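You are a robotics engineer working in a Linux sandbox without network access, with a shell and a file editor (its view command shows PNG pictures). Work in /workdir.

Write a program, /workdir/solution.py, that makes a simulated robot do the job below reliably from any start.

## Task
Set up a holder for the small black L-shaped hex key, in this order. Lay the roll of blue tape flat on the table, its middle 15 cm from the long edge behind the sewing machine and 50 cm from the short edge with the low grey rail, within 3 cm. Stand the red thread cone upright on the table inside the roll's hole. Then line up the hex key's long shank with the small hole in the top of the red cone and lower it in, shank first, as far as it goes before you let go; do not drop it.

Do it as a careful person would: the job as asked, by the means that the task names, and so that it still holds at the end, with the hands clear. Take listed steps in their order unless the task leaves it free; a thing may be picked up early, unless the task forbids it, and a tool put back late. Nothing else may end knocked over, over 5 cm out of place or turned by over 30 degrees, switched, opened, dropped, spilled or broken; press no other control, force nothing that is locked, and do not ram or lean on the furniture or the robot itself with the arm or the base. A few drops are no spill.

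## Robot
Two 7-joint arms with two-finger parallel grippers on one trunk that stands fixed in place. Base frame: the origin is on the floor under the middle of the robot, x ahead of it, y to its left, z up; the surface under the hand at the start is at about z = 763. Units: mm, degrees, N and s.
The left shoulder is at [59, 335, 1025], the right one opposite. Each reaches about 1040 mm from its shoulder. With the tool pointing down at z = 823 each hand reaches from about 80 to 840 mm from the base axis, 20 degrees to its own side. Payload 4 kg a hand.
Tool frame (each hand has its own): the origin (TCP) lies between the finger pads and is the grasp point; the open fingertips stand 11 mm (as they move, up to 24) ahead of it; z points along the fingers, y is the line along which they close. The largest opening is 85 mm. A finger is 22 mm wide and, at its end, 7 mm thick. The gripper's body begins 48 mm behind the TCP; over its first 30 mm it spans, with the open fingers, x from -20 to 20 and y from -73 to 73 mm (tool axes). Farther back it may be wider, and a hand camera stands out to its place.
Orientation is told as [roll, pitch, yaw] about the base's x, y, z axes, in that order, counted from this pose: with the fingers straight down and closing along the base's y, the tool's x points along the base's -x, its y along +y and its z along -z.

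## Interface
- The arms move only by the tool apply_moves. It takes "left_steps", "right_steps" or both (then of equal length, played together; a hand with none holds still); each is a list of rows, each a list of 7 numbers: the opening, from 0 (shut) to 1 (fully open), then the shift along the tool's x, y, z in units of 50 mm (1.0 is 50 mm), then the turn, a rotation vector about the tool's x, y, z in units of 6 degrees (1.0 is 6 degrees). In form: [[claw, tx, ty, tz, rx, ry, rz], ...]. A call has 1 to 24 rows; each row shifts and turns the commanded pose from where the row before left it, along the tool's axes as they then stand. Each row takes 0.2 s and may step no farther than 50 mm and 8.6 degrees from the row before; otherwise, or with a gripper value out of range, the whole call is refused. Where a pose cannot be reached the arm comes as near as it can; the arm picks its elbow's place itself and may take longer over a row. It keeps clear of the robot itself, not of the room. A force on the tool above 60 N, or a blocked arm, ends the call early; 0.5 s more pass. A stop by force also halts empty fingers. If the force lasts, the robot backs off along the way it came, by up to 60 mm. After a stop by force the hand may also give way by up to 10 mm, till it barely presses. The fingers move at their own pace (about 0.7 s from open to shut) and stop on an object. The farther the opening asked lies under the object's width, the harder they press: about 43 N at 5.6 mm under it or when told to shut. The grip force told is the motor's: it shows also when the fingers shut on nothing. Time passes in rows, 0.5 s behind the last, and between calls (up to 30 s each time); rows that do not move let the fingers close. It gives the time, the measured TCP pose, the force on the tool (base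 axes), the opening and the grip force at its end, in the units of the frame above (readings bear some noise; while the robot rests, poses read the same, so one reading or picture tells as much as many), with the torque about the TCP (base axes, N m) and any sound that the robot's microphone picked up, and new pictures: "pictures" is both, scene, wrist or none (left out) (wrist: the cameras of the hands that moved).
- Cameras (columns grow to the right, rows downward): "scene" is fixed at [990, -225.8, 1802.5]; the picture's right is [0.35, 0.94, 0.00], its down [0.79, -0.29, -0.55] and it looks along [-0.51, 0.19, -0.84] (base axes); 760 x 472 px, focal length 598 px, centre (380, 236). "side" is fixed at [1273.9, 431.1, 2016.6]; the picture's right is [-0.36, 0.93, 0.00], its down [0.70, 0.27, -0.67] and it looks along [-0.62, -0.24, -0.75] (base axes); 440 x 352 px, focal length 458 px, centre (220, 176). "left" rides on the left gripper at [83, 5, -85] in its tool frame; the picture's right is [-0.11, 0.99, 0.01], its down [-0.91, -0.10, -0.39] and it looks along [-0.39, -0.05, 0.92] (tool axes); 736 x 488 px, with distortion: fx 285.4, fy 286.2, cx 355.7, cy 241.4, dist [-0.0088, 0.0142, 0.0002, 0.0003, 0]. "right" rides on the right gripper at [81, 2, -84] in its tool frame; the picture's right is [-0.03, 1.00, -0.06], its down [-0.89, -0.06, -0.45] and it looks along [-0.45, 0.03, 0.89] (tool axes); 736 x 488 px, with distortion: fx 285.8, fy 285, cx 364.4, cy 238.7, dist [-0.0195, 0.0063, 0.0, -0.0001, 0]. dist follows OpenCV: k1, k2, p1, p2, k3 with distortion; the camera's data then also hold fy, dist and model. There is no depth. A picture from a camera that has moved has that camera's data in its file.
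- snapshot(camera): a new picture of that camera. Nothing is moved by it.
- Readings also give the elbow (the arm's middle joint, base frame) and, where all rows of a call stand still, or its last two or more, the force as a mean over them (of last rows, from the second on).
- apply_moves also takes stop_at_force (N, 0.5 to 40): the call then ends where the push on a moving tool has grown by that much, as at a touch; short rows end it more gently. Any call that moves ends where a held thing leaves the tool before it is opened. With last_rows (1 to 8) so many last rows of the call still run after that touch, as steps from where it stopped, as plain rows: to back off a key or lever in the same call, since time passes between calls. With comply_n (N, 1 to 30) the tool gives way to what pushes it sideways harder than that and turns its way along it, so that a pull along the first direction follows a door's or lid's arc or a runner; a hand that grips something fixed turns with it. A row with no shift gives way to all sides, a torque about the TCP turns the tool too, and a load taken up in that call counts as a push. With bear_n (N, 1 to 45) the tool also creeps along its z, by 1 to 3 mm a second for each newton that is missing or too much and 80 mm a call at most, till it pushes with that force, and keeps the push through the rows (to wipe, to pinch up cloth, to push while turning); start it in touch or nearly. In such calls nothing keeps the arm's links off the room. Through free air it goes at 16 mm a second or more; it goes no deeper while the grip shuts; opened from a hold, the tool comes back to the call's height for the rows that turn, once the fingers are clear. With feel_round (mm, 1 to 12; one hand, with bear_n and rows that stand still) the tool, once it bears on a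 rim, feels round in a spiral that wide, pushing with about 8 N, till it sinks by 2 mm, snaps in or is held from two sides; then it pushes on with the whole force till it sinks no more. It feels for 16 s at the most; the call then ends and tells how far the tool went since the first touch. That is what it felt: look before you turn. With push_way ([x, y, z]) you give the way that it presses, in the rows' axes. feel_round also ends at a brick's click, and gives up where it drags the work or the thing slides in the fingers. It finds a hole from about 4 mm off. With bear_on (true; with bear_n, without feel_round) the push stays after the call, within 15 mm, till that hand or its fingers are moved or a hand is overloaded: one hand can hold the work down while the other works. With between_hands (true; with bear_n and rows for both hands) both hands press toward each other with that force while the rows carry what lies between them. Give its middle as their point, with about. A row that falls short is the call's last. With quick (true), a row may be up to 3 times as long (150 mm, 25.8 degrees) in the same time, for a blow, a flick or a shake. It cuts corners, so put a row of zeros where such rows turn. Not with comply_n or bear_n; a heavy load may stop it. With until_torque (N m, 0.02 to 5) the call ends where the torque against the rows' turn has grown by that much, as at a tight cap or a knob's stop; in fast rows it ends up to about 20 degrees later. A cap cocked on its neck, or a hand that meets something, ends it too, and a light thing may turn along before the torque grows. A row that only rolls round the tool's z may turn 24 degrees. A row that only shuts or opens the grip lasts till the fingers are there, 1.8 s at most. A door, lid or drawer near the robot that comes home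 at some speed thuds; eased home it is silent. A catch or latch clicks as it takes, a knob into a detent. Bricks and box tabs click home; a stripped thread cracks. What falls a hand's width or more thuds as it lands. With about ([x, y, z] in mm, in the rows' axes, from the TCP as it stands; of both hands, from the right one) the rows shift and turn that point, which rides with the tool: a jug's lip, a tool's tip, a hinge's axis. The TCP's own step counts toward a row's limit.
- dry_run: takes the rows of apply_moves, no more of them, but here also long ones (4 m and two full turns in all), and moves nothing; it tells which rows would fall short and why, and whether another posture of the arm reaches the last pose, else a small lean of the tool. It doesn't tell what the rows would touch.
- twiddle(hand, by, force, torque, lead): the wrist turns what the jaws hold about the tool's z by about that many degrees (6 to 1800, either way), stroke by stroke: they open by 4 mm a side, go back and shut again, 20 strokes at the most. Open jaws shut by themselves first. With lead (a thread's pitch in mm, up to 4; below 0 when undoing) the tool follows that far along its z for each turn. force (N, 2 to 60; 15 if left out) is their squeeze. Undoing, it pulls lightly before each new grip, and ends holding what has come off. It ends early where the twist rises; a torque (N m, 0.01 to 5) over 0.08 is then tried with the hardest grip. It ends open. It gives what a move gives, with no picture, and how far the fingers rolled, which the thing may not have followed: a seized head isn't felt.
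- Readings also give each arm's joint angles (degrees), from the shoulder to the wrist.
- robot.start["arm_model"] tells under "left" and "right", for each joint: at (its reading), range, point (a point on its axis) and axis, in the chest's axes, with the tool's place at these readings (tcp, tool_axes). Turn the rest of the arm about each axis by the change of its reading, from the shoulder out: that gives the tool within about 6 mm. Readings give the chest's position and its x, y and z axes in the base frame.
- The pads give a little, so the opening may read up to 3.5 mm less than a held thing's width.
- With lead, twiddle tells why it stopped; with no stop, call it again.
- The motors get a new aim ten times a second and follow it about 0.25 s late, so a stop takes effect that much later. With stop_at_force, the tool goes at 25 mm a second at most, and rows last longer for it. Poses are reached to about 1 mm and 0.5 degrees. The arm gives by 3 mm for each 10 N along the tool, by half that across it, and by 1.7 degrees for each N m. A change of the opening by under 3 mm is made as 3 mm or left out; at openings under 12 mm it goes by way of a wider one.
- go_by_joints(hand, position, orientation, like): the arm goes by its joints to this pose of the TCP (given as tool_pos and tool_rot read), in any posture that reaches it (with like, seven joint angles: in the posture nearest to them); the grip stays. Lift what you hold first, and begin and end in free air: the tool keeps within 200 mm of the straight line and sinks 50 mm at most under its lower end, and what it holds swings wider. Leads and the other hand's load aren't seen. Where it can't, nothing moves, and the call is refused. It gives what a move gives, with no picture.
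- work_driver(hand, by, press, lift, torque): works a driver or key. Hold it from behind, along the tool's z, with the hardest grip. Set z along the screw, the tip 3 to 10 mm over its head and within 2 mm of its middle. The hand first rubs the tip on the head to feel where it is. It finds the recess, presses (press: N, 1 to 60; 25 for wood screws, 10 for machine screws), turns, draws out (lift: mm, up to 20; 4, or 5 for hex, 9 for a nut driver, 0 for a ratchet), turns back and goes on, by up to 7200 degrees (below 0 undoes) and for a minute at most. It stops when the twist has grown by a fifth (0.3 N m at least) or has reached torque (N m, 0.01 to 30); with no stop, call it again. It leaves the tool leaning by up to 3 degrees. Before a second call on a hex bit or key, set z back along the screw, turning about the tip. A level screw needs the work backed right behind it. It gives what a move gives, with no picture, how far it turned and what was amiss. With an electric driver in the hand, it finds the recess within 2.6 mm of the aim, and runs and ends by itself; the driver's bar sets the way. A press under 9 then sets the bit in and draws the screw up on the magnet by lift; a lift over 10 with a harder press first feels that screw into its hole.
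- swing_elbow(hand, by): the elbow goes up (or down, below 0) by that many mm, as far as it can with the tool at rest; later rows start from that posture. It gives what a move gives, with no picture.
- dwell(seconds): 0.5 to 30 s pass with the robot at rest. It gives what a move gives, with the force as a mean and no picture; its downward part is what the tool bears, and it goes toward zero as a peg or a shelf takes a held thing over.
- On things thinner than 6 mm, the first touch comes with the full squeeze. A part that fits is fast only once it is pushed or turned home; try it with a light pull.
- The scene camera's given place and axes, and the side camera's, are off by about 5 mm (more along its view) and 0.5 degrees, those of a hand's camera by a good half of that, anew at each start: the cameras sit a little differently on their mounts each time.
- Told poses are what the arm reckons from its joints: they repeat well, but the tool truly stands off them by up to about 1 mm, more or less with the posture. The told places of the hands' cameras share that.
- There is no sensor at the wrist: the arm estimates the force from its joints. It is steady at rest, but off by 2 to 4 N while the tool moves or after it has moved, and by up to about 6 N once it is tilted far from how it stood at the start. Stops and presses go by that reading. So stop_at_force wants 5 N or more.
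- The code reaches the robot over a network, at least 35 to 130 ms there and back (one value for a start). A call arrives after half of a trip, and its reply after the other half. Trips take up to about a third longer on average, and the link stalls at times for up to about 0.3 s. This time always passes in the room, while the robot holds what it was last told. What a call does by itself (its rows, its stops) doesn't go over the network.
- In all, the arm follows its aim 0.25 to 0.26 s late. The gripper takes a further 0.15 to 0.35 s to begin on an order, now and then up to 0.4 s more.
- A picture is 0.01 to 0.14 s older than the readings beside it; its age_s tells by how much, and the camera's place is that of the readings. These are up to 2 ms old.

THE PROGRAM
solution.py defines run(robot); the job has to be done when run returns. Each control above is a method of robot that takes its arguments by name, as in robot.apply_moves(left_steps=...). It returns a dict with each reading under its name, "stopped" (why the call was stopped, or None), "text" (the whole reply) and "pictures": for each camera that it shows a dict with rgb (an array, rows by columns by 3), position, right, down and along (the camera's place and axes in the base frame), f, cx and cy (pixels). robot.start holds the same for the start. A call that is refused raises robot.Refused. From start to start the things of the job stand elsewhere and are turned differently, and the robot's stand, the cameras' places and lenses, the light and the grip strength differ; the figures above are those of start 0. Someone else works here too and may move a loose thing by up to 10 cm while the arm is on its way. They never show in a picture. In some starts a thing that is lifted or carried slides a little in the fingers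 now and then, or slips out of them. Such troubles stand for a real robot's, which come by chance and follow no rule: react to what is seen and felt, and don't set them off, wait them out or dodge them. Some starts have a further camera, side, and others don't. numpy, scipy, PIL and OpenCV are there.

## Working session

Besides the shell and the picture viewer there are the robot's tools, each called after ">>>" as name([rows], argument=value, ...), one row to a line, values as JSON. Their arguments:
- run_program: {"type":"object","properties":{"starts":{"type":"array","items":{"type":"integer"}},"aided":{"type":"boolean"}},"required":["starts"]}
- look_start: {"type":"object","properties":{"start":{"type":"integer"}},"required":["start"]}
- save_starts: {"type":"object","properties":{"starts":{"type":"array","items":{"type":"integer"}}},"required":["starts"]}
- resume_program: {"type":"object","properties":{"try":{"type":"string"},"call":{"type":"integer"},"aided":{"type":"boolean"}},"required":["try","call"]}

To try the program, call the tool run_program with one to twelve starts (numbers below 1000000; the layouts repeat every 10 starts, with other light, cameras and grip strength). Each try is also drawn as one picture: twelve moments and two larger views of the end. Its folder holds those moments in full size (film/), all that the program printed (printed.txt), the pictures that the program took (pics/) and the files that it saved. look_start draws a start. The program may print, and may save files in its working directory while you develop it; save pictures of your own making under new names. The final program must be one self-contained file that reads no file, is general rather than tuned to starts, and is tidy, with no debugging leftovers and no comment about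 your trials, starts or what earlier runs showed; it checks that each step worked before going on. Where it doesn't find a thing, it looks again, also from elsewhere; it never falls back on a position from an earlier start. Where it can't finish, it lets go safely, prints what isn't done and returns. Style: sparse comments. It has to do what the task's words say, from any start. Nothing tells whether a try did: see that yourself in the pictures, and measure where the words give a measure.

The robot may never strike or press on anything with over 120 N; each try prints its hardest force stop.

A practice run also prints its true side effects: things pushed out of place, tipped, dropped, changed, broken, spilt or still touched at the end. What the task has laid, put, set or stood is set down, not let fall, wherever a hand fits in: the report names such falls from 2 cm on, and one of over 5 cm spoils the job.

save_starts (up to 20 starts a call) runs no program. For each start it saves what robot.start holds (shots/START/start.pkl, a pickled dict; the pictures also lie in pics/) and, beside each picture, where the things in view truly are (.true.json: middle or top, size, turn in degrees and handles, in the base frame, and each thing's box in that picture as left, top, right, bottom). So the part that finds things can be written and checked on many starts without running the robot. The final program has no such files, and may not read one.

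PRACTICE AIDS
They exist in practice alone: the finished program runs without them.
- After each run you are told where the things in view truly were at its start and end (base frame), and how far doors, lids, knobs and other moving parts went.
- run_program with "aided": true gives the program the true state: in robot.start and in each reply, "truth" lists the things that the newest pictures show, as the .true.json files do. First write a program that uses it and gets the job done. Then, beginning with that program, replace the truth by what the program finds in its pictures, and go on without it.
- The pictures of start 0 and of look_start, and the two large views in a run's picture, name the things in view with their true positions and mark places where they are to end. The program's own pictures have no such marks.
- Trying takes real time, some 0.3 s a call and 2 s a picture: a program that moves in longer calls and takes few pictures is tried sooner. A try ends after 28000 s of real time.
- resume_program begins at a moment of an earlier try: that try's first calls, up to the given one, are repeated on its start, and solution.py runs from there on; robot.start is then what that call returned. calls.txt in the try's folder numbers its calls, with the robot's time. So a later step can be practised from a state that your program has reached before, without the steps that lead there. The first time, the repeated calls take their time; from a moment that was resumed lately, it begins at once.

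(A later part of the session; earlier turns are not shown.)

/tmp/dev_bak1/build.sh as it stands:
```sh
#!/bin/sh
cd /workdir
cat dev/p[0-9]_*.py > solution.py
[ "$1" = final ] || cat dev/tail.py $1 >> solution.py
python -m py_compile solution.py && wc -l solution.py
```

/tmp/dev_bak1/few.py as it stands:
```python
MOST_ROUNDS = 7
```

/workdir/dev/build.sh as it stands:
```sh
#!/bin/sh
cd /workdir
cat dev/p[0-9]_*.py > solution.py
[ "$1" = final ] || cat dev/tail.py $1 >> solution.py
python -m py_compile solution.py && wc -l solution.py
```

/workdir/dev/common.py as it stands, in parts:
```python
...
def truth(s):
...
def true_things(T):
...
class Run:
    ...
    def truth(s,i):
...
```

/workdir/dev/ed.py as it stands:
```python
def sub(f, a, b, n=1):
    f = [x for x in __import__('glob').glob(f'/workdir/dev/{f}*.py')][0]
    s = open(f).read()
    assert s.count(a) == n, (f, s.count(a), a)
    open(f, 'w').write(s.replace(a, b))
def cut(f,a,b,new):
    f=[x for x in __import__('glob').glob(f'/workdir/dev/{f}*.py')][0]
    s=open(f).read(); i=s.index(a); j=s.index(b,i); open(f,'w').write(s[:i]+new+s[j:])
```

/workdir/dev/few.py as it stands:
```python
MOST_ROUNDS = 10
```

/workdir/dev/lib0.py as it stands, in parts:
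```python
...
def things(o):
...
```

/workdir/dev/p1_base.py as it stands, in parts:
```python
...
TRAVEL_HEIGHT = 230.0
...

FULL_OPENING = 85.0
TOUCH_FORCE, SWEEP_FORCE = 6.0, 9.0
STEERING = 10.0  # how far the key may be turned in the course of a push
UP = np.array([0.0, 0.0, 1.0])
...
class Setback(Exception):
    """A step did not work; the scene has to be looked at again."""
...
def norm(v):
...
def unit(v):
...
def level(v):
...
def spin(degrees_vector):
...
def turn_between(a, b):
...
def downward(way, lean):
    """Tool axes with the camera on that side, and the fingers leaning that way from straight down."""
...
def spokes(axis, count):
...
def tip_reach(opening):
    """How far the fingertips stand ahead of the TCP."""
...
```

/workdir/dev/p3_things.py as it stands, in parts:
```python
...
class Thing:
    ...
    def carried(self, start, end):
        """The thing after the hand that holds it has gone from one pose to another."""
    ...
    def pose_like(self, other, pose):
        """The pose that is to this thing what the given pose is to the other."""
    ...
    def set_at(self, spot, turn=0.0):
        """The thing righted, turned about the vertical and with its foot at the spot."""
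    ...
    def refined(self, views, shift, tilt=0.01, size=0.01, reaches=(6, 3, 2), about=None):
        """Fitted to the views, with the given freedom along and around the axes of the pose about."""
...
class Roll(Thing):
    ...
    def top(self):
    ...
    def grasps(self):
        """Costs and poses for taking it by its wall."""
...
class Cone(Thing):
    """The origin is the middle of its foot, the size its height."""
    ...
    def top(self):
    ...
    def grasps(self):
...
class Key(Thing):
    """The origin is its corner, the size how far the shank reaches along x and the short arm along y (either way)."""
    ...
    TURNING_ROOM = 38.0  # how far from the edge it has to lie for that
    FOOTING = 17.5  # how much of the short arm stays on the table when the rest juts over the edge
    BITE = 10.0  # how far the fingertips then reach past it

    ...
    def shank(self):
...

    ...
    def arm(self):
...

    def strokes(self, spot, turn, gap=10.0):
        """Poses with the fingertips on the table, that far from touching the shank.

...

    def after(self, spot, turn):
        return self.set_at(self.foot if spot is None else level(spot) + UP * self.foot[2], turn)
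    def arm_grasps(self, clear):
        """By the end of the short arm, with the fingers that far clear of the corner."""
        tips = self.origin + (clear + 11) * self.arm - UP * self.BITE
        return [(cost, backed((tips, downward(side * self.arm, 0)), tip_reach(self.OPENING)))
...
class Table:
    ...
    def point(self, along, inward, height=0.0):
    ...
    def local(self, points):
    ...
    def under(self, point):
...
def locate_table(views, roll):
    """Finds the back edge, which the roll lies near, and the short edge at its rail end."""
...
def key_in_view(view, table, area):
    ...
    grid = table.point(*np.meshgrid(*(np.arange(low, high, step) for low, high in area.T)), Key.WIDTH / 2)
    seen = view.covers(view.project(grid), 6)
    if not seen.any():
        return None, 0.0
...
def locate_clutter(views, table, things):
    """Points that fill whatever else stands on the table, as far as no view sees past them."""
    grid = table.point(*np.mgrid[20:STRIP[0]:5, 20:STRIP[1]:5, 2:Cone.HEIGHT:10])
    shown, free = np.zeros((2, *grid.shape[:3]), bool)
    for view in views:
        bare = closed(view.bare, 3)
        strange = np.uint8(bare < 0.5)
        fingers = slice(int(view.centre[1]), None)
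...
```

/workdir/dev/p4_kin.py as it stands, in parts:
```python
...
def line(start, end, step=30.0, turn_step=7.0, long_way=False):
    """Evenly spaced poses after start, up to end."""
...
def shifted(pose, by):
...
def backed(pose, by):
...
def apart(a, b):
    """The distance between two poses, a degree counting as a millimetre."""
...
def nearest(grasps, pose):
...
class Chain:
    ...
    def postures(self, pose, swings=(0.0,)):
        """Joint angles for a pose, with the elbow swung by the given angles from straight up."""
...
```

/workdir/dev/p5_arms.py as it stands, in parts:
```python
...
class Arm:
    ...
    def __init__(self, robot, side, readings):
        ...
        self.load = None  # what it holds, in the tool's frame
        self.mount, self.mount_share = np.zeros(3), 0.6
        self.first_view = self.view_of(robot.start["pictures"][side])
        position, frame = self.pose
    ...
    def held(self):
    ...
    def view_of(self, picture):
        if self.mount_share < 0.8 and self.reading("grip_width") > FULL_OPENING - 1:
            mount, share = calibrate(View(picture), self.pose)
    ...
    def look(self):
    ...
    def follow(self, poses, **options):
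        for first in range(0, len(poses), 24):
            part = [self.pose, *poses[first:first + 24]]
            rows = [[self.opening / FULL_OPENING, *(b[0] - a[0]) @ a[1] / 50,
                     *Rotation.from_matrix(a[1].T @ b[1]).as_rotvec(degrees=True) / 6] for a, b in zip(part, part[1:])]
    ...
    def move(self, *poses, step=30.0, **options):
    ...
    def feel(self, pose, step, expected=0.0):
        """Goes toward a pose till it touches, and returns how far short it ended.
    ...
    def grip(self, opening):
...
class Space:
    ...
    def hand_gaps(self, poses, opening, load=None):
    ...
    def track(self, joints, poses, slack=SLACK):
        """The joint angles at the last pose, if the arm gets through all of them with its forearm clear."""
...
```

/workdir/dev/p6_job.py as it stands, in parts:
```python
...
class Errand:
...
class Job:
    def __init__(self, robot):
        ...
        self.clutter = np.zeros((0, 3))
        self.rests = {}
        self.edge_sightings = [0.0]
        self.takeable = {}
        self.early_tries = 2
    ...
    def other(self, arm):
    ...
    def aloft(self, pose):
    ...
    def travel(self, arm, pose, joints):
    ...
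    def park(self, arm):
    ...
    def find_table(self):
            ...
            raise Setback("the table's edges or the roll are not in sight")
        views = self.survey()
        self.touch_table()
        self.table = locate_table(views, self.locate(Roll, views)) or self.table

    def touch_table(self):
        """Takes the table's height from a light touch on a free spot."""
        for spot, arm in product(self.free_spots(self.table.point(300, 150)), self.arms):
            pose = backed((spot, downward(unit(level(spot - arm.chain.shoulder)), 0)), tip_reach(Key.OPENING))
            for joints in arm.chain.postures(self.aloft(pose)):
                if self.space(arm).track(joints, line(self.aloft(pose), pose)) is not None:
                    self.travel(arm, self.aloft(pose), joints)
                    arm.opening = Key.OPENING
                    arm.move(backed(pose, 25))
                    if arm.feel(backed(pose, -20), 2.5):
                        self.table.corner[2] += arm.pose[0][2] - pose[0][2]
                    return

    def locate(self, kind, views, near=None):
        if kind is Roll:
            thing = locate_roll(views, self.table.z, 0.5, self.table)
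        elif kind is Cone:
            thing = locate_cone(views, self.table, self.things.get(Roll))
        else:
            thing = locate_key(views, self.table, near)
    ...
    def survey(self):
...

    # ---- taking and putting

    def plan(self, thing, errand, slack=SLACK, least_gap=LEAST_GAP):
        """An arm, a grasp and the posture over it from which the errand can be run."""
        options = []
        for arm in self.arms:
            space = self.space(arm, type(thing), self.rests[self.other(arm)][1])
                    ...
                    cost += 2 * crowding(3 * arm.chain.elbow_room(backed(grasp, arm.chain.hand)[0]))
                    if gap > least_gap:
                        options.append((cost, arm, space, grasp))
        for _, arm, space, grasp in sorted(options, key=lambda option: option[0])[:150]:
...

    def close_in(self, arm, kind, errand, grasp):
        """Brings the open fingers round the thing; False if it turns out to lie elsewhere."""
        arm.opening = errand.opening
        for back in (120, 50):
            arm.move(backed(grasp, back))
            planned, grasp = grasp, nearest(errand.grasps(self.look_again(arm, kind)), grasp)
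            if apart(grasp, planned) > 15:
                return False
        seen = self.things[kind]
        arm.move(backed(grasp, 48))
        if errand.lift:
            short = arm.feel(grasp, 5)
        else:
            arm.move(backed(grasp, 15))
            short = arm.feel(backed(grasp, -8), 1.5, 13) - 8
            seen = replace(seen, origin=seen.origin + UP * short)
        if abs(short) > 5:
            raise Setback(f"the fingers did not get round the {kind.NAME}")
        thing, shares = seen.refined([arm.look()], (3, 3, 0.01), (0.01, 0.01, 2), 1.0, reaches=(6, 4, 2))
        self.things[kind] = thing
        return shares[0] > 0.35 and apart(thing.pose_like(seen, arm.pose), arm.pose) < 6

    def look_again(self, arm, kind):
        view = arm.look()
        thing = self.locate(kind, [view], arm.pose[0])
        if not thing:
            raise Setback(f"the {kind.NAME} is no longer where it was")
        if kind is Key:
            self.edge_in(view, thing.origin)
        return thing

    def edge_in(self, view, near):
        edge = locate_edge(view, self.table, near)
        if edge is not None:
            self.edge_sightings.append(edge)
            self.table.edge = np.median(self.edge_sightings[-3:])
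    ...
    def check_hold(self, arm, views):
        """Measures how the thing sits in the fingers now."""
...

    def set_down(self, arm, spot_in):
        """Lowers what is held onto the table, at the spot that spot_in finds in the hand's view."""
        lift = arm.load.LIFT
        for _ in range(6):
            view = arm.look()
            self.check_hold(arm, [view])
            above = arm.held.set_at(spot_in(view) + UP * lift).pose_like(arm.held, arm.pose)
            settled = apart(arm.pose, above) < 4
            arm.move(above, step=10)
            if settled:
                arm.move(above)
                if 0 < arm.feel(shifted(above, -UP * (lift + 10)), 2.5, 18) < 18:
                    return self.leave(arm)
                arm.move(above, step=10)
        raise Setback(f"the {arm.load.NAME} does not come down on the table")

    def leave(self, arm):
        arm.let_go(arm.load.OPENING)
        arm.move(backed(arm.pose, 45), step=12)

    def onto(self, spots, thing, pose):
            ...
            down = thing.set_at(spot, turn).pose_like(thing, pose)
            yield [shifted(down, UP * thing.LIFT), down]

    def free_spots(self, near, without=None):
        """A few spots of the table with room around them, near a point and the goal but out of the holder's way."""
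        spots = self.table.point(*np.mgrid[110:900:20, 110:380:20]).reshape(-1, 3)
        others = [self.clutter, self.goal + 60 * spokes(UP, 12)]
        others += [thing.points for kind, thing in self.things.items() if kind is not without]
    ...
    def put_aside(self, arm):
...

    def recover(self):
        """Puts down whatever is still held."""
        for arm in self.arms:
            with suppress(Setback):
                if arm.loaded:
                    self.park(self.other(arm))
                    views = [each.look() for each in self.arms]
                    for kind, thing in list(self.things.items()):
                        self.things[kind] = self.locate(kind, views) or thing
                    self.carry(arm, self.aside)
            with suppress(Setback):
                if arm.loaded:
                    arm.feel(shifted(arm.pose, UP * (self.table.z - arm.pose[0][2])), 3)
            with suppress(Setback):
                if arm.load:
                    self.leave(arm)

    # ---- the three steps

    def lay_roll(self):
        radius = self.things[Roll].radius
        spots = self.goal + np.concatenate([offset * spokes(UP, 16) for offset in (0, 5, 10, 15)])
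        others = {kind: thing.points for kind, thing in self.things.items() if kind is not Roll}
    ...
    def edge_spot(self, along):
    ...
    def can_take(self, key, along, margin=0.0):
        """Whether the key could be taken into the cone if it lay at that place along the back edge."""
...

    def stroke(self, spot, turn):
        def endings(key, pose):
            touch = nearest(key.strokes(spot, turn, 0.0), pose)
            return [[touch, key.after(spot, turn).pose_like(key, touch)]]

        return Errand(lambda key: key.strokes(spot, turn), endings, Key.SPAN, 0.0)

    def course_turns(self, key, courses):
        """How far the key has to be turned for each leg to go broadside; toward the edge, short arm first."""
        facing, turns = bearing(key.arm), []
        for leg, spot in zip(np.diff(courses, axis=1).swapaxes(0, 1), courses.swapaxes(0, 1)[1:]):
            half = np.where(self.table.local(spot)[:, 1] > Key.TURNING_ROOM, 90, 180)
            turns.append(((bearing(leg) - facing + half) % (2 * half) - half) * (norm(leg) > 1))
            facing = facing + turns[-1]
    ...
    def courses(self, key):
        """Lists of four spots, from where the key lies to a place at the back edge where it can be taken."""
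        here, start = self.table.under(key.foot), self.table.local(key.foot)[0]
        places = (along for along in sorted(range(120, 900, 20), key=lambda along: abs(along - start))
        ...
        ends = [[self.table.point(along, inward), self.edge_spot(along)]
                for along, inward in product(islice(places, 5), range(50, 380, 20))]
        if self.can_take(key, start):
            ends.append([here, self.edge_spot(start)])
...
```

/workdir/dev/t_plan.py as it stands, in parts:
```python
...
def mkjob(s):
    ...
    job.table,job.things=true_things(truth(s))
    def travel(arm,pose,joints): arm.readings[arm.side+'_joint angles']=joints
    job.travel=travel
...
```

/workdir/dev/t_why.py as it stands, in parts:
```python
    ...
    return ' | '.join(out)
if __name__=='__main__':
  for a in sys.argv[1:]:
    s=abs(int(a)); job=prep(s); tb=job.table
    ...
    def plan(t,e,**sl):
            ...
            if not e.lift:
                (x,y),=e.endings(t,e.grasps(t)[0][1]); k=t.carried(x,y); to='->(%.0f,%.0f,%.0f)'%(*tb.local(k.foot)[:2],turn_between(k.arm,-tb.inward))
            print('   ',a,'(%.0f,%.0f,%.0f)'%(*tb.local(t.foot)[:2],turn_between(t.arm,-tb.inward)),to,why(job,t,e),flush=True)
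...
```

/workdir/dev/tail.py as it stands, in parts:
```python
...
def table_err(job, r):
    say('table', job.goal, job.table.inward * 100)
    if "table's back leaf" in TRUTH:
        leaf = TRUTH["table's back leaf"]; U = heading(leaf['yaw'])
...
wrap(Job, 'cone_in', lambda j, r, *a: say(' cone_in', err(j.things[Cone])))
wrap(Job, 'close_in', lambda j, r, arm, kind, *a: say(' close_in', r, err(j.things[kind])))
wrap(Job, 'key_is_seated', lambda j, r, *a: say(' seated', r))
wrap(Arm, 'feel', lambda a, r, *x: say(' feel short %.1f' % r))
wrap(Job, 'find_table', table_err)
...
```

View /tmp/m.png

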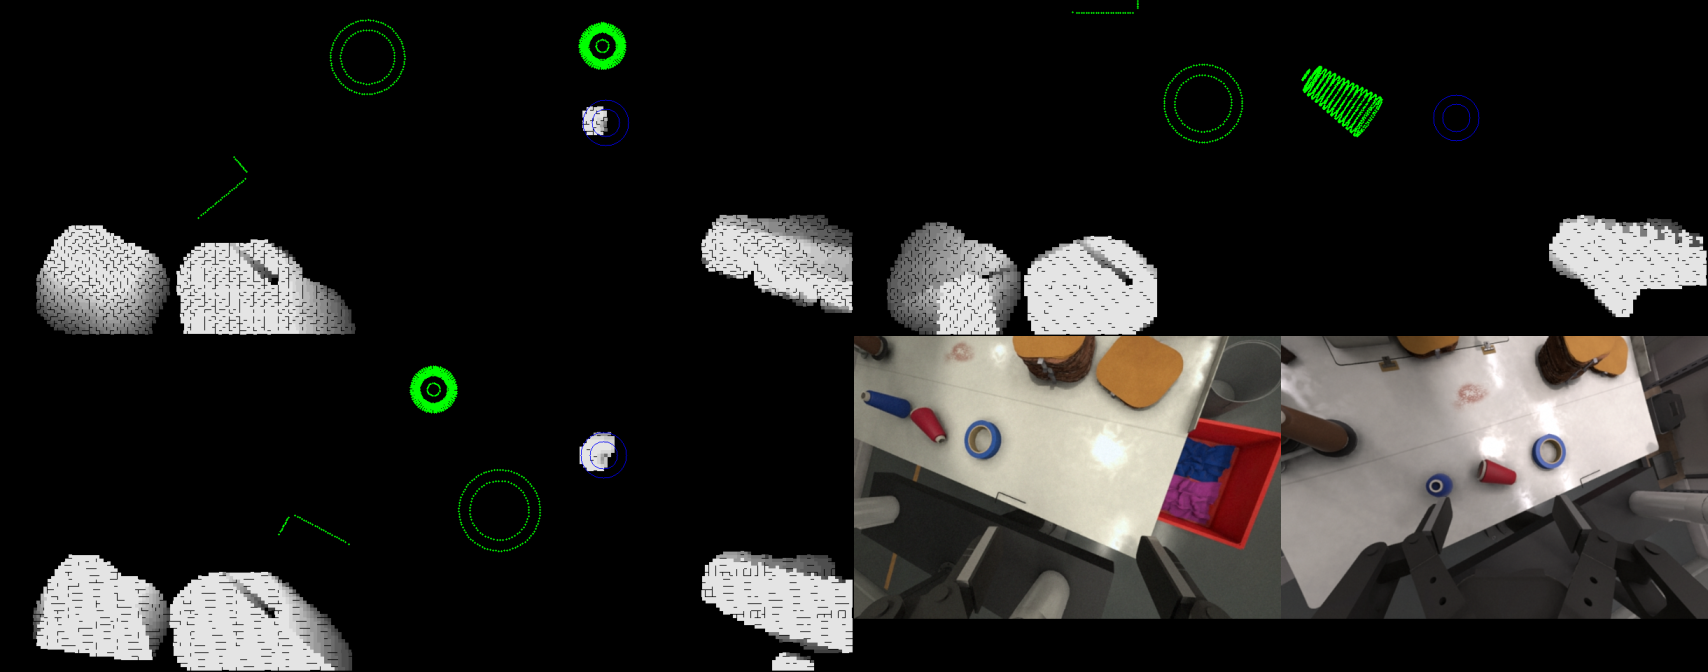

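```bash
cd /workdir && cat > /tmp/e.py <<'EOF'
exec(open('dev/ed.py').read())
sub('p3',"2:Cone.HEIGHT:10])","2:Cone.HEIGHT + 5:10])")
sub('p3',"        bare = closed(view.bare, 3)\n","        bare = 1 - closed(1 - closed(view.bare, 0), 9)  # pale spots on a thing are not the table\n")
# chain the calls of a long move
sub('p5','''        for first in range(0, len(poses), 24):
            part = [self.pose, *poses[first:first + 24]]
''','''        poses = [self.pose, *poses]
        for first in range(0, len(poses) - 1, 24):
            part = poses[first:first + 25]
''')
sub('p5',"np.zeros(3), 0.6\n","np.zeros(3), 0.68\n")
sub('p5',"self.mount_share < 0.8 and","self.mount_share < 0.9 and")
cut('p6','        views = self.survey()\n        self.touch_table()','    def locate(','''        self.survey()
        heights = [height for height in map(self.touch_table, self.arms) if height is not None]
        self.table.corner[2] = np.mean(heights or [self.table.z])
        self.table = locate_table(self.survey(), self.things.get(Roll)) or self.table

    def touch_table(self, arm):
        """The table's height, from a light touch on a free spot. On the way, the pads show against the bare top."""
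        for spot in self.free_spots(self.table.point(300 if arm.side == "right" else 700, 180)):
            pose = backed((spot, downward(unit(level(spot - arm.chain.shoulder)), 0)), tip_reach(Key.OPENING))
            space, way = self.space(arm), line(self.aloft(pose), pose)
            for joints in arm.chain.postures(self.aloft(pose)):
                if space.track(joints, way) is not None and space.hand_gaps(way, FULL_OPENING).min() > 15:
                    self.travel(arm, self.aloft(pose), joints)
                    arm.move(backed(pose, 25))
                    arm.look()
                    arm.grip(Key.OPENING)
                    touched = arm.feel(backed(pose, -20), 2.5)
                    height = arm.pose[0][2] - tip_reach(Key.OPENING)
                    self.park(arm)
                    return height if touched else None
        return None

''')
cut('p6','    def close_in(','    def look_again(','''    def close_in(self, arm, kind, errand, grasp):
        """Brings the open fingers round the thing; False if it turns out to lie elsewhere."""
        arm.opening, expected = errand.opening, self.things[kind]
        arm.move(backed(grasp, 120))
        if norm(self.look_again(arm, kind).points - expected.points).max() > 20:
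            return False
        for back in (50, 48):
            planned, grasp = grasp, nearest(errand.grasps(self.things[kind]), grasp)
            if apart(grasp, planned) > 15:
                return False
            arm.move(backed(grasp, back))
            if back == 50 and not self.still_there(arm, kind):
                return False
        if errand.lift:
            short = arm.feel(grasp, 5)
        else:
            arm.move(backed(grasp, 15))
            short = arm.feel(backed(grasp, -8), 1.5, 13) - 8
        if abs(short) > 5:
            raise Setback(f"the fingers did not get round the {kind.NAME}")
        return self.still_there(arm, kind, 0 if errand.lift else short)

    def still_there(self, arm, kind, higher=0.0):
        """Measures the thing anew where it was last seen."""
        view, seen = arm.look(), self.things[kind]
        seen = replace(seen, origin=seen.origin + UP * higher)
        thing, shares = seen.refined([view], (3, 3, 0.01), (0.01, 0.01, 2), 0.7, reaches=(6, 4, 2))
        if shares[0] < 0.35:
            return False
        self.things[kind] = thing
        if kind is Key:
            self.edge_in(view, thing.origin)
        return apart(thing.pose_like(seen, arm.pose), arm.pose) < 6

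''')
EOF
python /tmp/e.py; python dev/t_clut.py
```

```text
(no output)
```

View /tmp/m.png

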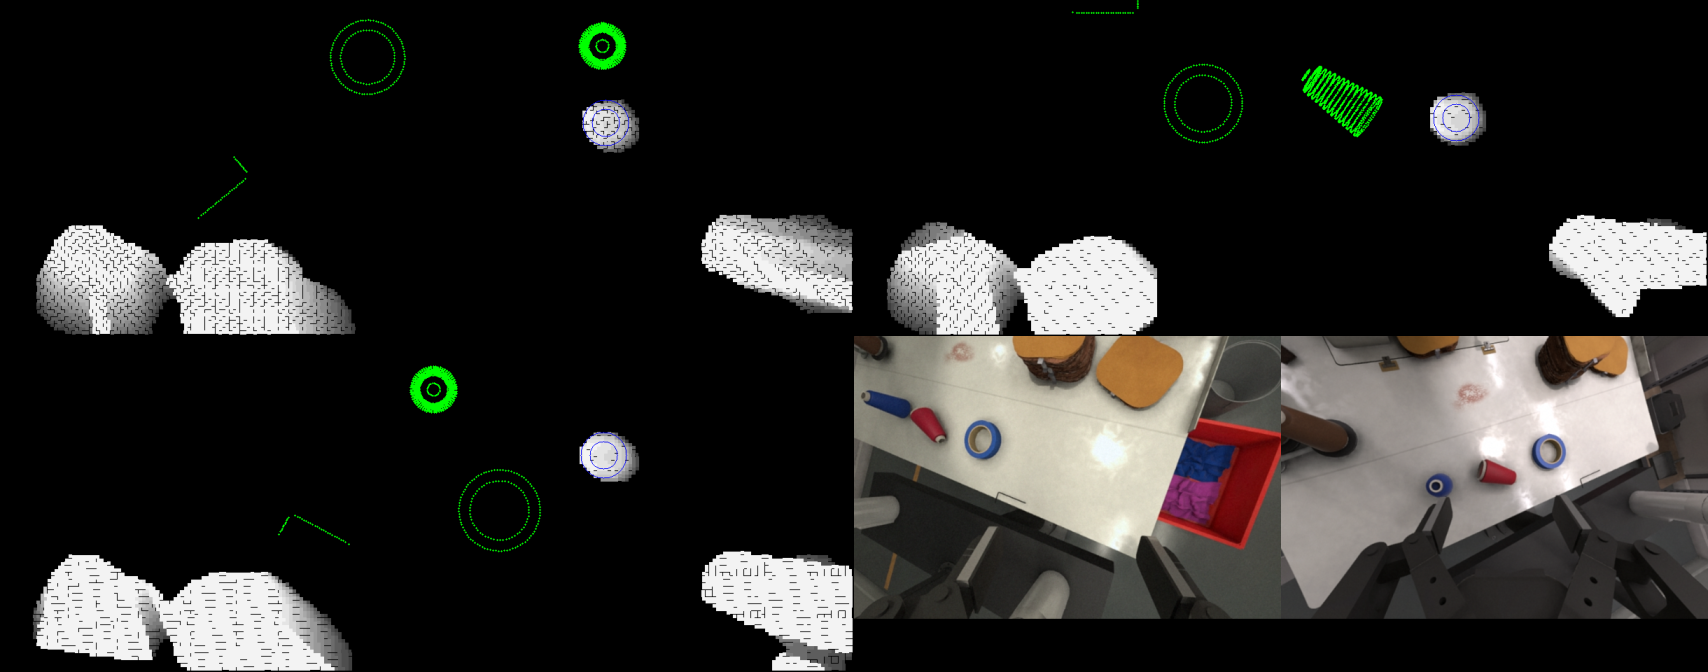

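```bash
cd /workdir && cat > /tmp/e.py <<'EOF'
exec(open('dev/ed.py').read())
cut('p6','        if norm(self.look_again(arm, kind).points','        if errand.lift:\n            short','''        thing = self.look_again(arm, kind)
        planned, grasp = grasp, nearest(errand.grasps(thing), grasp)
        if apart(grasp, planned) > 15 or norm(thing.points - expected.points).max() > 25:
            return False
        arm.move(backed(grasp, 50))
        if not self.still_there(arm, kind):
            return False
        grasp = self.things[kind].pose_like(thing, grasp)
        arm.move(backed(grasp, 48))
''')
sub('p3',"    seen = view.covers(view.project(grid), 6)\n","    seen = view.covers(view.project(grid), 6) & (table.local(grid)[..., 1] > table.edge + 2)\n")
cut('p6','    def stroke(','    def course_turns(','''    def stroke(self, spot, turn):
        def target():
            if spot is None or self.table.local(spot)[1] > Key.TURNING_ROOM:
                return spot
            return self.edge_spot(self.table.local(spot)[0])  # by the latest sighting of the edge

        def endings(key, pose):
            touch = nearest(key.strokes(spot, turn, 0.0), pose)
            return [[touch, key.after(target(), turn).pose_like(key, touch)]]

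        return Errand(lambda key: key.strokes(spot, turn), endings, Key.SPAN, 0.0)

''')
sub('p6',"product(islice(places, 5), range(50, 380, 20))]\n        if self.can_take(key, start):","product(islice(places, 6), (50, 70, 90))]\n        if inland < 105 and self.can_take(key, start):")
sub('p6',"here, start = self.table.under(key.foot), self.table.local(key.foot)[0]","here, (start, inland, _) = self.table.under(key.foot), self.table.local(key.foot)")
sub('p3',"FOOTING = 17.5","FOOTING = 17.0")
EOF
python /tmp/e.py; cat > dev/t_real.py <<'EOF'
src=open('dev/t_why.py').read(); exec(src[:src.index("if __name__=='__main__':\n  for a")])
def real(name,k):
    r=Run(name); s=int(name[9:]); rb=R(); rb.start=dict(r.log[0][2],pictures={h:r.pic(0,h) for h in ('left','right')}); job=Job(rb)
    job.table,_=true_things(truth(s%10)); i=[i for i,_ in r.snaps if i>=k][:2]; V=[r.view(j) for j in i]
    T=r.truth(0)
    if "table's back leaf" in T: job.table,_=true_things({**truth(s%10),**T})
    def travel(arm,pose,joints): arm.readings[arm.side+'_joint angles']=joints
    job.travel=travel
    for a,v in zip(job.arms,V): a.look=lambda v=v: v
    job.survey(); return job
def verbose(job):
    pl=Job.plan; tb=job.table
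    def plan(job,t,e,**sl):
        p=pl(job,t,e,**sl)
        if not p and e.grasps(t):
            to=''
            if not e.lift:
                (x,y),=e.endings(t,e.grasps(t)[0][1]); k=t.carried(x,y); to='->(%.0f,%.0f,%.0f)'%(*tb.local(k.foot)[:2],turn_between(k.arm,-tb.inward))
            print('   ','(%.0f,%.0f,%.0f)'%(*tb.local(t.foot)[:2],turn_between(t.arm,-tb.inward)),to,why(job,t,e),flush=True)
        return p
    Job.plan=plan
if __name__=='__main__':
    job=real(sys.argv[1],int(sys.argv[2])); verbose(job); print(story(job,np.random.default_rng(0)))
EOF
OMP_NUM_THREADS=1 python dev/t_real.py 026_start24 12 | cut -c1-150 | awk 'NR%2==0 || /NONE|TAKE/'
```

```text
    (322,280,-40) ->(322,280,-0) r:gap-1 | r:gap-1 | l:reach | l:reach
    (322,280,-40) ->(322,280,9) r:gap-1 | r:gap-1 | l:reach | l:reach
    (322,280,-40) ->(290,241,-40) r:gap-0 | r:gap-30 | l:reach | l:reach
    (322,280,-40) ->(322,280,16) r:gap-1 | r:gap-1 | l:reach | l:reach
    (322,280,-40) ->(322,280,-23) r:gap-1 | r:gap-1 | l:reach | l:reach
    (322,280,-40) ->(160,140,-49) r:gap-0 | r:gap-30 | l:reach | l:reach
    (322,280,-65) ->(280,260,-65) r:gap-6 | r:gap-6 | l:reach | l:reach
    (322,280,-40) ->(322,280,-127) r:gap-30 | r:P12/11/11 W0 kin0 ok0 | l:reach | l:reach
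    (322,280,-40) ->(322,280,-117) r:gap-30 | r:P12/11/11 W0 kin0 ok0 | l:reach | l:reach
    (322,280,-40) ->(322,280,-104) r:gap-30 | r:P12/11/11 W0 kin0 ok0 | l:reach | l:reach
    (322,280,-40) ->(322,280,-97) r:gap-30 | r:P12/11/11 W0 kin0 ok0 | l:reach | l:reach
    (322,280,-40) ->(322,280,-29) r:gap-1 | r:gap-1 | l:reach | l:reach
(322,280,-40) NONE 4s
```

```bash
cd /workdir && cat dev/x_cage.py; cat dev/res.sh
```

```text
def _run(robot):
    rd = dict(robot.start)
    arm = Arm.__new__(Arm); arm.robot, arm.side, arm.readings, arm.opening, arm.load = robot, 'right', rd, 20.0, None
    arm.mount, arm.mount_share = np.zeros(3), 0.6
    z = arm.pose[0][2] - 23.7
    table = Table(np.array([100., -700, z]), np.array([1., 0, 0]))
    home = level(arm.pose[0]) + HOME; x0 = unit(home - [59, -335, 0])
    arm.move(shifted(arm.pose, 200 * UP)); arm.move_joints((home + UP * (z + 230), downward(x0, 0)), np.array([20., 20, 0, 100, 0, 60, 0])); arm.grip(85.0); arm.look(); arm.grip(20.0)
    S = {}
    def see():
        o = arm.opening; arm.grip(o + 6); st = arm.follow([shifted(arm.pose, 15 * UP)]); arm.opening = o
        if st: say('R - liftstop', st[:80])
        arm.move((level(arm.pose[0]) + UP * (z + 140), downward(x0, 0)))
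        S['key'] = locate_key([arm.look()], table, arm.pose[0]); return S['key']
    def down(p, way, opening, bias=0):
        arm.opening = opening
        grasp = backed((p - 1.5 * UP, downward(way * np.sign(way @ spin(-UP * bias) @ x0), 0)), tip_reach(opening))
        arm.move(shifted(grasp, 40 * UP), shifted(grasp, 12 * UP)); arm.move(shifted(grasp, 11 * UP)); arm.feel(shifted(grasp, -8 * UP), 1.5, 14)
        S['h'] = arm.pose[0][2] - grasp[0][2]
    def go(poses, b, step=14, tau=7):
        p0 = arm.pose; kw = dict(bear_n=b) if b else {}; txt = ''
        for part in (poses[:len(poses) // 2], poses[len(poses) // 2:]):
            st = arm.follow([arm.pose] + route([arm.pose, *part], step, tau), **kw)
            txt += '[dz%.1f w%.1f g%.0f F%.0f%s] ' % (arm.pose[0][2] - p0[0][2], arm.reading('grip_width'), arm.reading('grasp_force'), arm.reading('ft_force')[2], ' STOP' if st else '')
        return txt
    def twirl(g, s=45, b=9):
        k = S['key']; turn = (100, -80, -100, 70)[S['n'] // len(NAMES) % 4]
        play = np.sign(turn) * np.degrees(np.arctan2(g / 2, 11) - np.arcsin(1.5 / np.hypot(g / 2, 11)))
        down(k.origin + s * k.shank, spin(UP * play * 0.6) @ k.shank, g, turn * 0.7); p0 = arm.pose
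        txt = go([(p0[0], spin(UP * (0.4 * play + turn * t)) @ p0[1]) for t in (0.5, 1)], b)
        return k.carried(p0, (p0[0], spin(UP * turn) @ p0[1])), txt + 'turn %d' % (turn * np.sign(k.size[1]))
    def push(b=9, v=14, back=False):
        k = S['key']; d = k.arm * np.sign(k.arm @ (home - k.foot))
        down(k.origin + 34 * k.shank - 16 * back * d, k.shank, 0.0 if back else 20.0); p0 = arm.pose
        txt = go([shifted(p0, d * t) for t in (30, 60)], b, v)
        return replace(k, origin=k.origin + 51.5 * d), txt + ('lead' if d @ k.arm > 0 else 'trail')
    def fence(b=9, v=14, g=35):
        k = S['key']; d = k.arm * np.sign(k.arm @ (home - k.foot))
        down(k.origin + 45 * k.shank - 21 * d, k.arm, g); p0 = arm.pose
        txt = go([shifted(p0, d * t) for t in (30, 60)], b, v)
        return replace(k, origin=k.origin + 51.5 * d), txt + ('lead' if d @ k.arm > 0 else 'trail')
    def arc(s=70, b=9, c=0):
        k = S['key']; d = k.arm * np.sign(k.arm @ (home - k.foot)); turn = 70 * np.sign(np.cross(k.shank, d)[2] * (s - c))
        down(k.origin + s * k.shank + 6 * d, k.shank, 30.0, turn / 2); p0 = shifted(arm.pose, 7.5 * d); piv = (k.origin + c * k.shank, np.eye(3))
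        keys = [k.carried(piv, (piv[0], spin(UP * t))) for t in np.linspace(0, turn, 12)]
        txt = go([kk.pose_like(k, p0) for kk in keys], b)
        return keys[-1], txt + ('lead' if d @ k.arm > 0 else 'trail')
    see(); S['n'] = -1
    for rep in range(REPS):
      for name in NAMES:
        S['n'] += 1
        try: want, txt = eval(name)
        except Setback as e: say('R - ', name, '| setback', e); arm.grip(20.0); see(); continue
        got = see()
        if not got: say('R LOST'); return
        say('R', '-', name, '| h%.1f' % S['h'], txt, 'err', ((got.foot - want.foot) @ np.array([want.shank, want.arm]).T), '%.0f' % turn_between(want.shank, got.shank), 'FLIP' if got.size[1] * want.size[1] < 0 else '')
#!/bin/sh
d=$(ls -d /workdir/runs/* | tail -${2:-1} | head -1)
echo $d; grep '^R' $d/dev.txt | sort -s -k3,3 -b | awk '{n=$3; if(n!=p) print "## " n; p=n; $1="";$3="";$4=""; print}' | cut -c1-${1:-150}
```

```bash
cd /workdir && python - <<'EOF'
s=open('dev/x_cage.py').read()
s=s.replace("    def arc(","""    def rake(lean, b=9, g=55):
        k = S['key']; d = k.arm * np.sign(k.arm @ (home - k.foot)); side = np.sign(d @ x0); fr = downward(side * d, -side * lean)
        arm.opening = g; grasp = backed((k.foot - 11.5 * d - 11 * side * fr[:, 0], fr), tip_reach(g))
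        arm.move(backed(grasp, 50), backed(grasp, 16)); arm.move(backed(grasp, 15)); S['h'] = arm.feel(backed(grasp, -8), 1.5, 13) - 8; p0 = arm.pose
        txt = go([shifted(p0, d * t) for t in (30, 60)], b, 8)
        return replace(k, origin=k.origin + 50 * d), txt + ('lead' if d @ k.arm > 0 else 'trail')
    def arc(""")
s="HOME = np.array([0., 0, 0]); REPS = 3\nNAMES = ['rake(10)', 'rake(10)', 'rake(20)', 'rake(20)', 'rake(30)', 'rake(30)']\n"+s
open('dev/x_rake.py','w').write(s)
EOF
grep -n "^HOME" runs/025_start16/*.py dev/*.py /tmp/*.py 2>/dev/null | head; grep -m3 "#" runs/025_start16/dev.txt | cut -c1-100
```

```text
dev/x_rake.py:1:HOME = np.array([0., 0, 0]); REPS = 3
   #1 apply right t 120.4 [ 440.8 -203.9  978.7] F [-0.3, 0.4, 0.4] w 20.3 0.0 q [-17.  24. -49.  99
   #2 go_by right t 123.5 [ 430.8 -254.1  985.1] F [-0.2, 1.4, -0.2] w 20.3 0.1 q [ 14.  13.   3. 10
   #3 apply right t 125.6 [ 430.7 -254.1  985.1] F [-0.3, 1.4, -0.1] w 85.1 0.0 q [ 14.  13.   3. 10
```

```bash
cd /workdir && sed -i '1s/.*/HOME = np.array([-40., -110, 0]); REPS = 3/' dev/x_rake.py && sed -i "s/side = np.sign(d @ x0)/side = S.setdefault('s', np.sign(k.arm @ (home - k.foot))) * np.sign(d @ k.arm)/; s/arm.move(backed(grasp, 50), backed(grasp, 16))/arm.move(shifted(grasp, 110 * UP)); arm.move(backed(grasp, 50), backed(grasp, 16))/; s/(z + 140), downward(x0, 0)))/(z + 140), downward(unit(level(arm.pose[1][:, 0])), 0)))/" dev/x_rake.py && dev/build.sh dev/x_rake.py
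```

```text
1887 solution.py
```

>>> resume_program(try="021_start16", call=67)

```text
start 16: the program ran to its end; ended at 402 s after 189 calls; force stops 0; side effects: patch was pushed out of place; picture: runs/027_start16/film.png
truly, at the start (base frame, mm): masking tape middle [338.0, 21.0, 766.0], turned -111.0 degrees; table's back leaf top [360.0, 65.0, 755.0], turned 88.0 degrees; red thread cone middle [452.0, 156.0, 814.0], turned -100.0 degrees; hex key middle [461.0, -204.0, 756.0], turned -125.0 degrees; blue thread cone middle [394.0, 324.0, 814.0], turned 128.0 degrees; brown patch middle [636.0, -217.0, 856.0], its own corners [[699.0, -279.0, 856.0], [685.0, -144.0, 856.0], [573.0, -155.0, 856.0], [587.0, -290.0, 856.0]], 100% lying open; brown patch middle [638.0, -218.0, 854.0], its own corners [[699.0, -278.0, 854.0], [693.0, -149.0, 854.0], [581.0, -151.0, 854.0], [582.0, -286.0, 854.0]], 100% lying open; brown patch middle [639.0, -218.0, 855.0], its own corners [[693.0, -288.0, 855.0], [702.0, -158.0, 855.0], [585.0, -148.0, 855.0], [581.0, -283.0, 855.0]], 100% lying open; tied bundle of patches middle [634.0, -218.0, 836.0], turned 89.0 degrees; tied bundle of patches middle [637.0, -215.0, 804.0], turned 91.0 degrees; tied bundle of patches middle [636.0, -214.0, 772.0], turned 91.0 degrees; gold bobbin middle [838.0, 207.0, 1019.0], turned 88.0 degrees; winder latch middle [837.0, 231.0, 1016.0], turned to 0.0 degrees (shut 0.0, open 22.0); brown thread cone middle [584.0, 489.0, 841.0], turned 88.0 degrees; foot pressure knob middle [819.0, 9.0, 1026.0], turned to 0.0 degrees (shut -180.0, open 180.0); foot lifter lever middle [761.0, 21.0, 870.0], turned to 80.0 degrees (shut 0.0, open 80.0)
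truly, at the end (base frame, mm): masking tape middle [332.0, -34.0, 766.0], turned -108.0 degrees; table's back leaf top [360.0, 65.0, 755.0], turned 88.0 degrees; red thread cone middle [334.0, -34.0, 814.0], turned -103.0 degrees; hex key middle [451.0, -179.0, 756.0], turned -91.0 degrees; tied bundle of patches middle [676.0, -220.0, 804.0], turned 107.0 degrees; brown patch middle [689.0, -221.0, 856.0], its own corners [[772.0, -250.0, 856.0], [702.0, -133.0, 856.0], [606.0, -191.0, 856.0], [675.0, -308.0, 856.0]], 100% lying open; tied bundle of patches middle [662.0, -218.0, 772.0], turned 102.0 degrees; brown patch middle [691.0, -221.0, 854.0], its own corners [[773.0, -249.0, 854.0], [712.0, -135.0, 854.0], [611.0, -184.0, 854.0], [670.0, -306.0, 854.0]], 100% lying open; brown patch middle [692.0, -220.0, 855.0], its own corners [[771.0, -260.0, 855.0], [724.0, -139.0, 855.0], [613.0, -180.0, 855.0], [667.0, -304.0, 855.0]], 100% lying open; tied bundle of patches middle [692.0, -220.0, 836.0], turned 115.0 degrees; blue thread cone middle [394.0, 324.0, 814.0], turned 128.0 degrees; brown patch middle [612.0, -408.0, 772.0], its own corners [[633.0, -494.0, 772.0], [693.0, -372.0, 772.0], [591.0, -322.0, 772.0], [532.0, -444.0, 772.0]], 100% lying open; brown patch middle [614.0, -409.0, 770.0], its own corners [[639.0, -494.0, 770.0], [692.0, -370.0, 770.0], [582.0, -329.0, 770.0], [535.0, -450.0, 770.0]], 100% lying open; tied bundle of patches middle [616.0, -409.0, 762.0], turned 61.0 degrees; foot lifter lever middle [761.0, 21.0, 870.0], turned to 80.0 degrees (shut 0.0, open 80.0); brown thread cone middle [584.0, 489.0, 841.0], turned 88.0 degrees
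truly, parts that move: winder latch turns from 0 (shut) to 22 (open) degrees: 0 at the start, 0 to 0 on the way, 0 at the end; foot pressure knob turns from -180 (shut) to 180 (open) degrees: 0 at the start, 0 to 0 on the way, 0 at the end; foot lifter lever turns from 0 (shut) to 80 (open) degrees: 80 at the start, 80 to 80 on the way, 80 at the end
```

```bash
cd /workdir && dev/res.sh
```

```text
/workdir/runs/027_start16
## rake(10)
 -   h-0.2 [dz-0.4 w56.4 g2 F14] [dz-0.5 w56.0 g2 F12] lead err [3.1 2.8] 0
 -   h-0.1 [dz-0.6 w56.4 g2 F12] [dz-0.9 w57.2 g2 F13] trail err [-0.3 -0.2] -0
 -   h-0.2 [dz-0.3 w56.0 g1 F12] [dz-0.5 w56.4 g2 F14] lead err [ 1.6 -0.1] 0
 -   h-0.3 [dz-0.3 w56.4 g2 F12] [dz-0.5 w56.8 g2 F12] trail err [-1.4 -1.1] 0
 -   h-0.1 [dz-0.1 w56.0 g2 F11] [dz-0.6 w56.8 g2 F12] trail err [-0.7 0.2] -1
 -   h-0.2 [dz-0.4 w56.4 g2 F11] [dz-0.5 w56.4 g2 F14] lead err [4.2 2.3] 5
## rake(20)
 -   h-0.4 [dz0.1 w56.8 g2 F19] [dz-0.4 w57.2 g2 F17] lead err [-3. 7.8] -11
 -   h-0.4 [dz-0.7 w57.2 g3 F18] [dz-0.1 w55.7 g0 F3 STOP] trail err [-1.1 23.2] 8
 -   h-0.2 [dz-0.1 w56.8 g2 F17] [dz-1.1 w58.3 g3 F20] trail err [ -6.6 -11. ] 22
 -   h-0.4 [dz-0.1 w56.8 g2 F18] [dz-0.7 w57.6 g2 F18] lead err [-4. 7.6] -8
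 -   h-0.1 [dz-0.7 w56.4 g2 F14] [dz-1.0 w58.0 g3 F21] trail err [-4.1 -9.5] 19
 -   h-0.4 [dz-0.1 w56.8 g2 F18] [dz0.1 w55.7 g0 F2 STOP] trail err [ 0.1 22.1] 8
## rake(30)
 -   h2.5 [dz-3.0 w55.7 g1 F22] [dz-3.6 w56.4 g3 F24] lead err [-3.3 6.6] -12
 -   h0.1 [dz-0.6 w56.0 g2 F19] [dz-1.3 w58.0 g3 F26] trail err [-5.6 -4.8] 12
 -   h-0.3 [dz-0.5 w56.8 g3 F20] [dz-1.2 w58.3 g4 F29] trail err [-0. 4.7] -1
 -   h-0.4 [dz-0.3 w56.0 g2 F23] [dz-0.6 w56.8 g4 F26] lead err [-2.8 6.7] -13
 -   h-0.4 [dz-0.5 w56.8 g2 F18] [dz-1.0 w58.0 g2 F14] trail err [-10.5 21.9] 3
 -   h0.1 [dz-0.2 w56.0 g2 F24] [dz0.2 w56.4 g4 F28] lead err [1.9 0.6] 1
```

```bash
cd /workdir && cat > /tmp/e.py <<'EOF'
exec(open('dev/ed.py').read())
cut('p3','    def strokes(self','    def after(self','''    def stroke_pose(self, spot, turn, side, lean, gap=10.0):
        """A pose with the fingertips on the table, that far from touching the shank.

        They stand behind it to push it to the spot or, without a spot, to either side of it to turn it.
        """
        if spot is None:
            tips, frame = self.foot, downward(side * spin(UP * np.sign(turn) * (65 - 2.5 * gap)) @ self.shank, 0)
        else:
            way = self.arm * np.sign(self.arm @ (spot - self.foot))
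            frame = downward(side * way, -side * lean)
            tips = self.foot - (self.WIDTH / 2 + gap) * way - side * FINGER_WIDTH / 2 * frame[:, 0]
        return backed((tips, frame), tip_reach(self.SPAN))

''')
sub('p3',"(clear + 11) * self.arm","(clear + FINGER_WIDTH / 2) * self.arm")
sub('p1',"FULL_OPENING = 85.0\n","FULL_OPENING, FINGER_WIDTH = 85.0, 22.0\n")
cut('p6','    def stroke(','    def course_turns(','''    def stroke(self, spot, turn):
        """A push or a turn of the key. Far from the edge, a pushing hand may lean away from what stands behind it."""
        along, inland = (0, 0) if spot is None else self.table.local(spot)[:2]
        manners = list(product((1, -1), (0, 10, 20) if inland > 65 else (0,)))

        def grasps(key):
            return [(0.6 * lean ** 2, key.stroke_pose(spot, turn, side, lean)) for side, lean in manners]

        def endings(key, pose):
            manner = manners[np.argmin([apart(pose, grasp) for _, grasp in grasps(key)])]
            touch = key.stroke_pose(spot, turn, *manner, 0.0)
            target = spot if spot is None or inland > Key.TURNING_ROOM else self.edge_spot(along)
            return [[touch, key.after(target, turn).pose_like(key, touch)]]

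        return Errand(grasps, endings, Key.SPAN, 0.0)

''')
sub('p6',"        self.rests = {}\n","        self.rests = {}\n        self.mishaps = []  # poses of a hand in which something went wrong\n")
sub('p6',"""                    if gap > least_gap:
""","""                    cost += 60 * self.mishaps_near(grasp)
                    if gap > least_gap:
""")
sub('p6',"""    # ---- taking and putting

""","""    # ---- taking and putting

    def mishaps_near(self, pose):
        return sum(apart(pose, (level(position) + UP * pose[0][2], frame)) < 20 for position, frame in self.mishaps)

""")
cut('p6','    def set_down(','    def leave(','''    def set_down(self, arm, spot_in):
        """Lowers what is held onto the table, at the spot that spot_in finds in the hand's view."""
        lift = arm.load.LIFT
        for _ in range(2):
            for _ in range(4):
                view = arm.look()
                self.check_hold(arm, [view])
                above = arm.held.set_at(spot_in(view) + UP * lift).pose_like(arm.held, arm.pose)
                settled = apart(arm.pose, above) < 4
                arm.move(above, step=10)
                if settled:
                    break
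            arm.move(above)
            if 0 < arm.feel(shifted(above, -UP * (lift + 10)), 2.5, 18) < 21:
                return self.leave(arm)
            arm.move(above, step=10)
        raise Setback(f"the {arm.load.NAME} does not come down on the table")

''')
sub('p6','''            yield [shifted(down, UP * thing.LIFT), down]
''','''            down = shifted(down, UP * max(spot[2] - backed(down, -tip_reach(thing.WIDTH))[0][2], 0))
            if not self.mishaps_near(down):
                yield [shifted(down, UP * thing.LIFT), down]
''')
sub('p6',"others = [self.clutter, self.goal + 60 * spokes(UP, 12)]","others = [self.clutter, self.goal + 60 * spokes(UP, 12), *([position] for position, _ in self.mishaps)]")
cut('p6','    def recover(','    # ---- the three steps','''    def recover(self):
        """Notes where a hand came to grief, and puts down whatever is still held."""
        for arm in self.arms if self.table else []:
            for _ in range(3):
                if arm.pose[0][2] < self.table.z + TRAVEL_HEIGHT + 30:
                    self.mishaps.append(arm.pose)
                with suppress(Setback):
                    if arm.loaded:
                        self.park(self.other(arm))
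                        views = [each.look() for each in self.arms]
                        for kind, thing in list(self.things.items()):
                            self.things[kind] = self.locate(kind, views) or thing
                        self.put_aside(arm)
                    break
            with suppress(Setback):
                if arm.loaded:
                    arm.feel(shifted(arm.pose, UP * (self.table.z - arm.pose[0][2])), 3)
            with suppress(Setback):
                if arm.load:
                    self.leave(arm)

''')
sub('tail',"err(j.things[kind])))\nwrap(Job, 'key_is_seated'","err(j.things[kind])))\nwrap(Job, 'touch_table', lambda j, r, a: say(' touch', a.side, r, a.mount, a.mount_share))\nwrap(Job, 'key_is_seated'")
EOF
python /tmp/e.py; (OMP_NUM_THREADS=1 python dev/t_real.py 026_start24 12 | tail -1 & OMP_NUM_THREADS=1 timeout 300 python dev/t_key.py 4 4 6; wait);  dev/build.sh dev/few.py
cat > dev/sum.sh <<'EOF'
#!/bin/sh
# sum.sh RUNPREFIX : one line of events per start
for d in /workdir/runs/$1*; do echo "--- $(basename $d) $(grep '^ touch' $d/dev.txt | awk '{printf "%s z%.1f s%.2f ",substr($2,1,1),$3,$NF}') $(grep 'goal ERR' $d/dev.txt | cut -d']' -f1)] $(grep ^cpu $d/dev.txt | cut -c1-8)"
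grep -E "^ edge|SETBACK|== (sweep|pick_up|lay|stand|insert|put_as|lower)|close_in False|seated" $d/dev.txt | awk '/^ edge/{e=$0; next} {if(e!="")print e; e=""; print}' | sed 's/close_in False.*/FALSE/; s/^ edge [-0-9.]* ERR/e/' | cut -c1-100 | tr '\n' ';' | sed 's/== //g; s/  */ /g; s/ footing / V/g; s/ askew / a/g; s/ key U / U/g; s/sweep_key/sw/g'; echo; done
EOF
chmod +x dev/sum.sh
```

```text
4 (323,278,-40) tight r (324,278,-3) r (318,92,-1) l (320,17,2) READY l TAKE 6s
(322,280,-40) r (303,257,-40) r (302,258,5) tight r (317,68,6) l (320,18,-0) READY l TAKE 16s
4 (323,278,140) NONE 31s
4 (292,189,-37) r (292,188,15) l (314,71,12) l (315,72,1) l (316,17,0) READY l TAKE 7s
4 (320,208,-40) r (322,207,3) r (321,90,1) l (318,17,-2) READY l TAKE 2s
6 (353,235,-147) r (421,93,-151) r (420,93,-78) r (419,91,-0) r (417,17,2) READY r TAKE 12s
6 (353,235,33) r (351,234,3) r (363,48,0) l (363,15,1) READY tight l TAKE 12s
6 (351,149,-152) r (398,66,-149) r (397,63,-75) l (396,63,-1) r (396,16,1) READY r TAKE 2s
6 (317,285,-124) tight r (441,179,-133) r (440,180,155) r (404,68,159) r (402,68,78) r (400,69,0) r (403,19,1) READY r TAKE 14s
1843 solution.py
```

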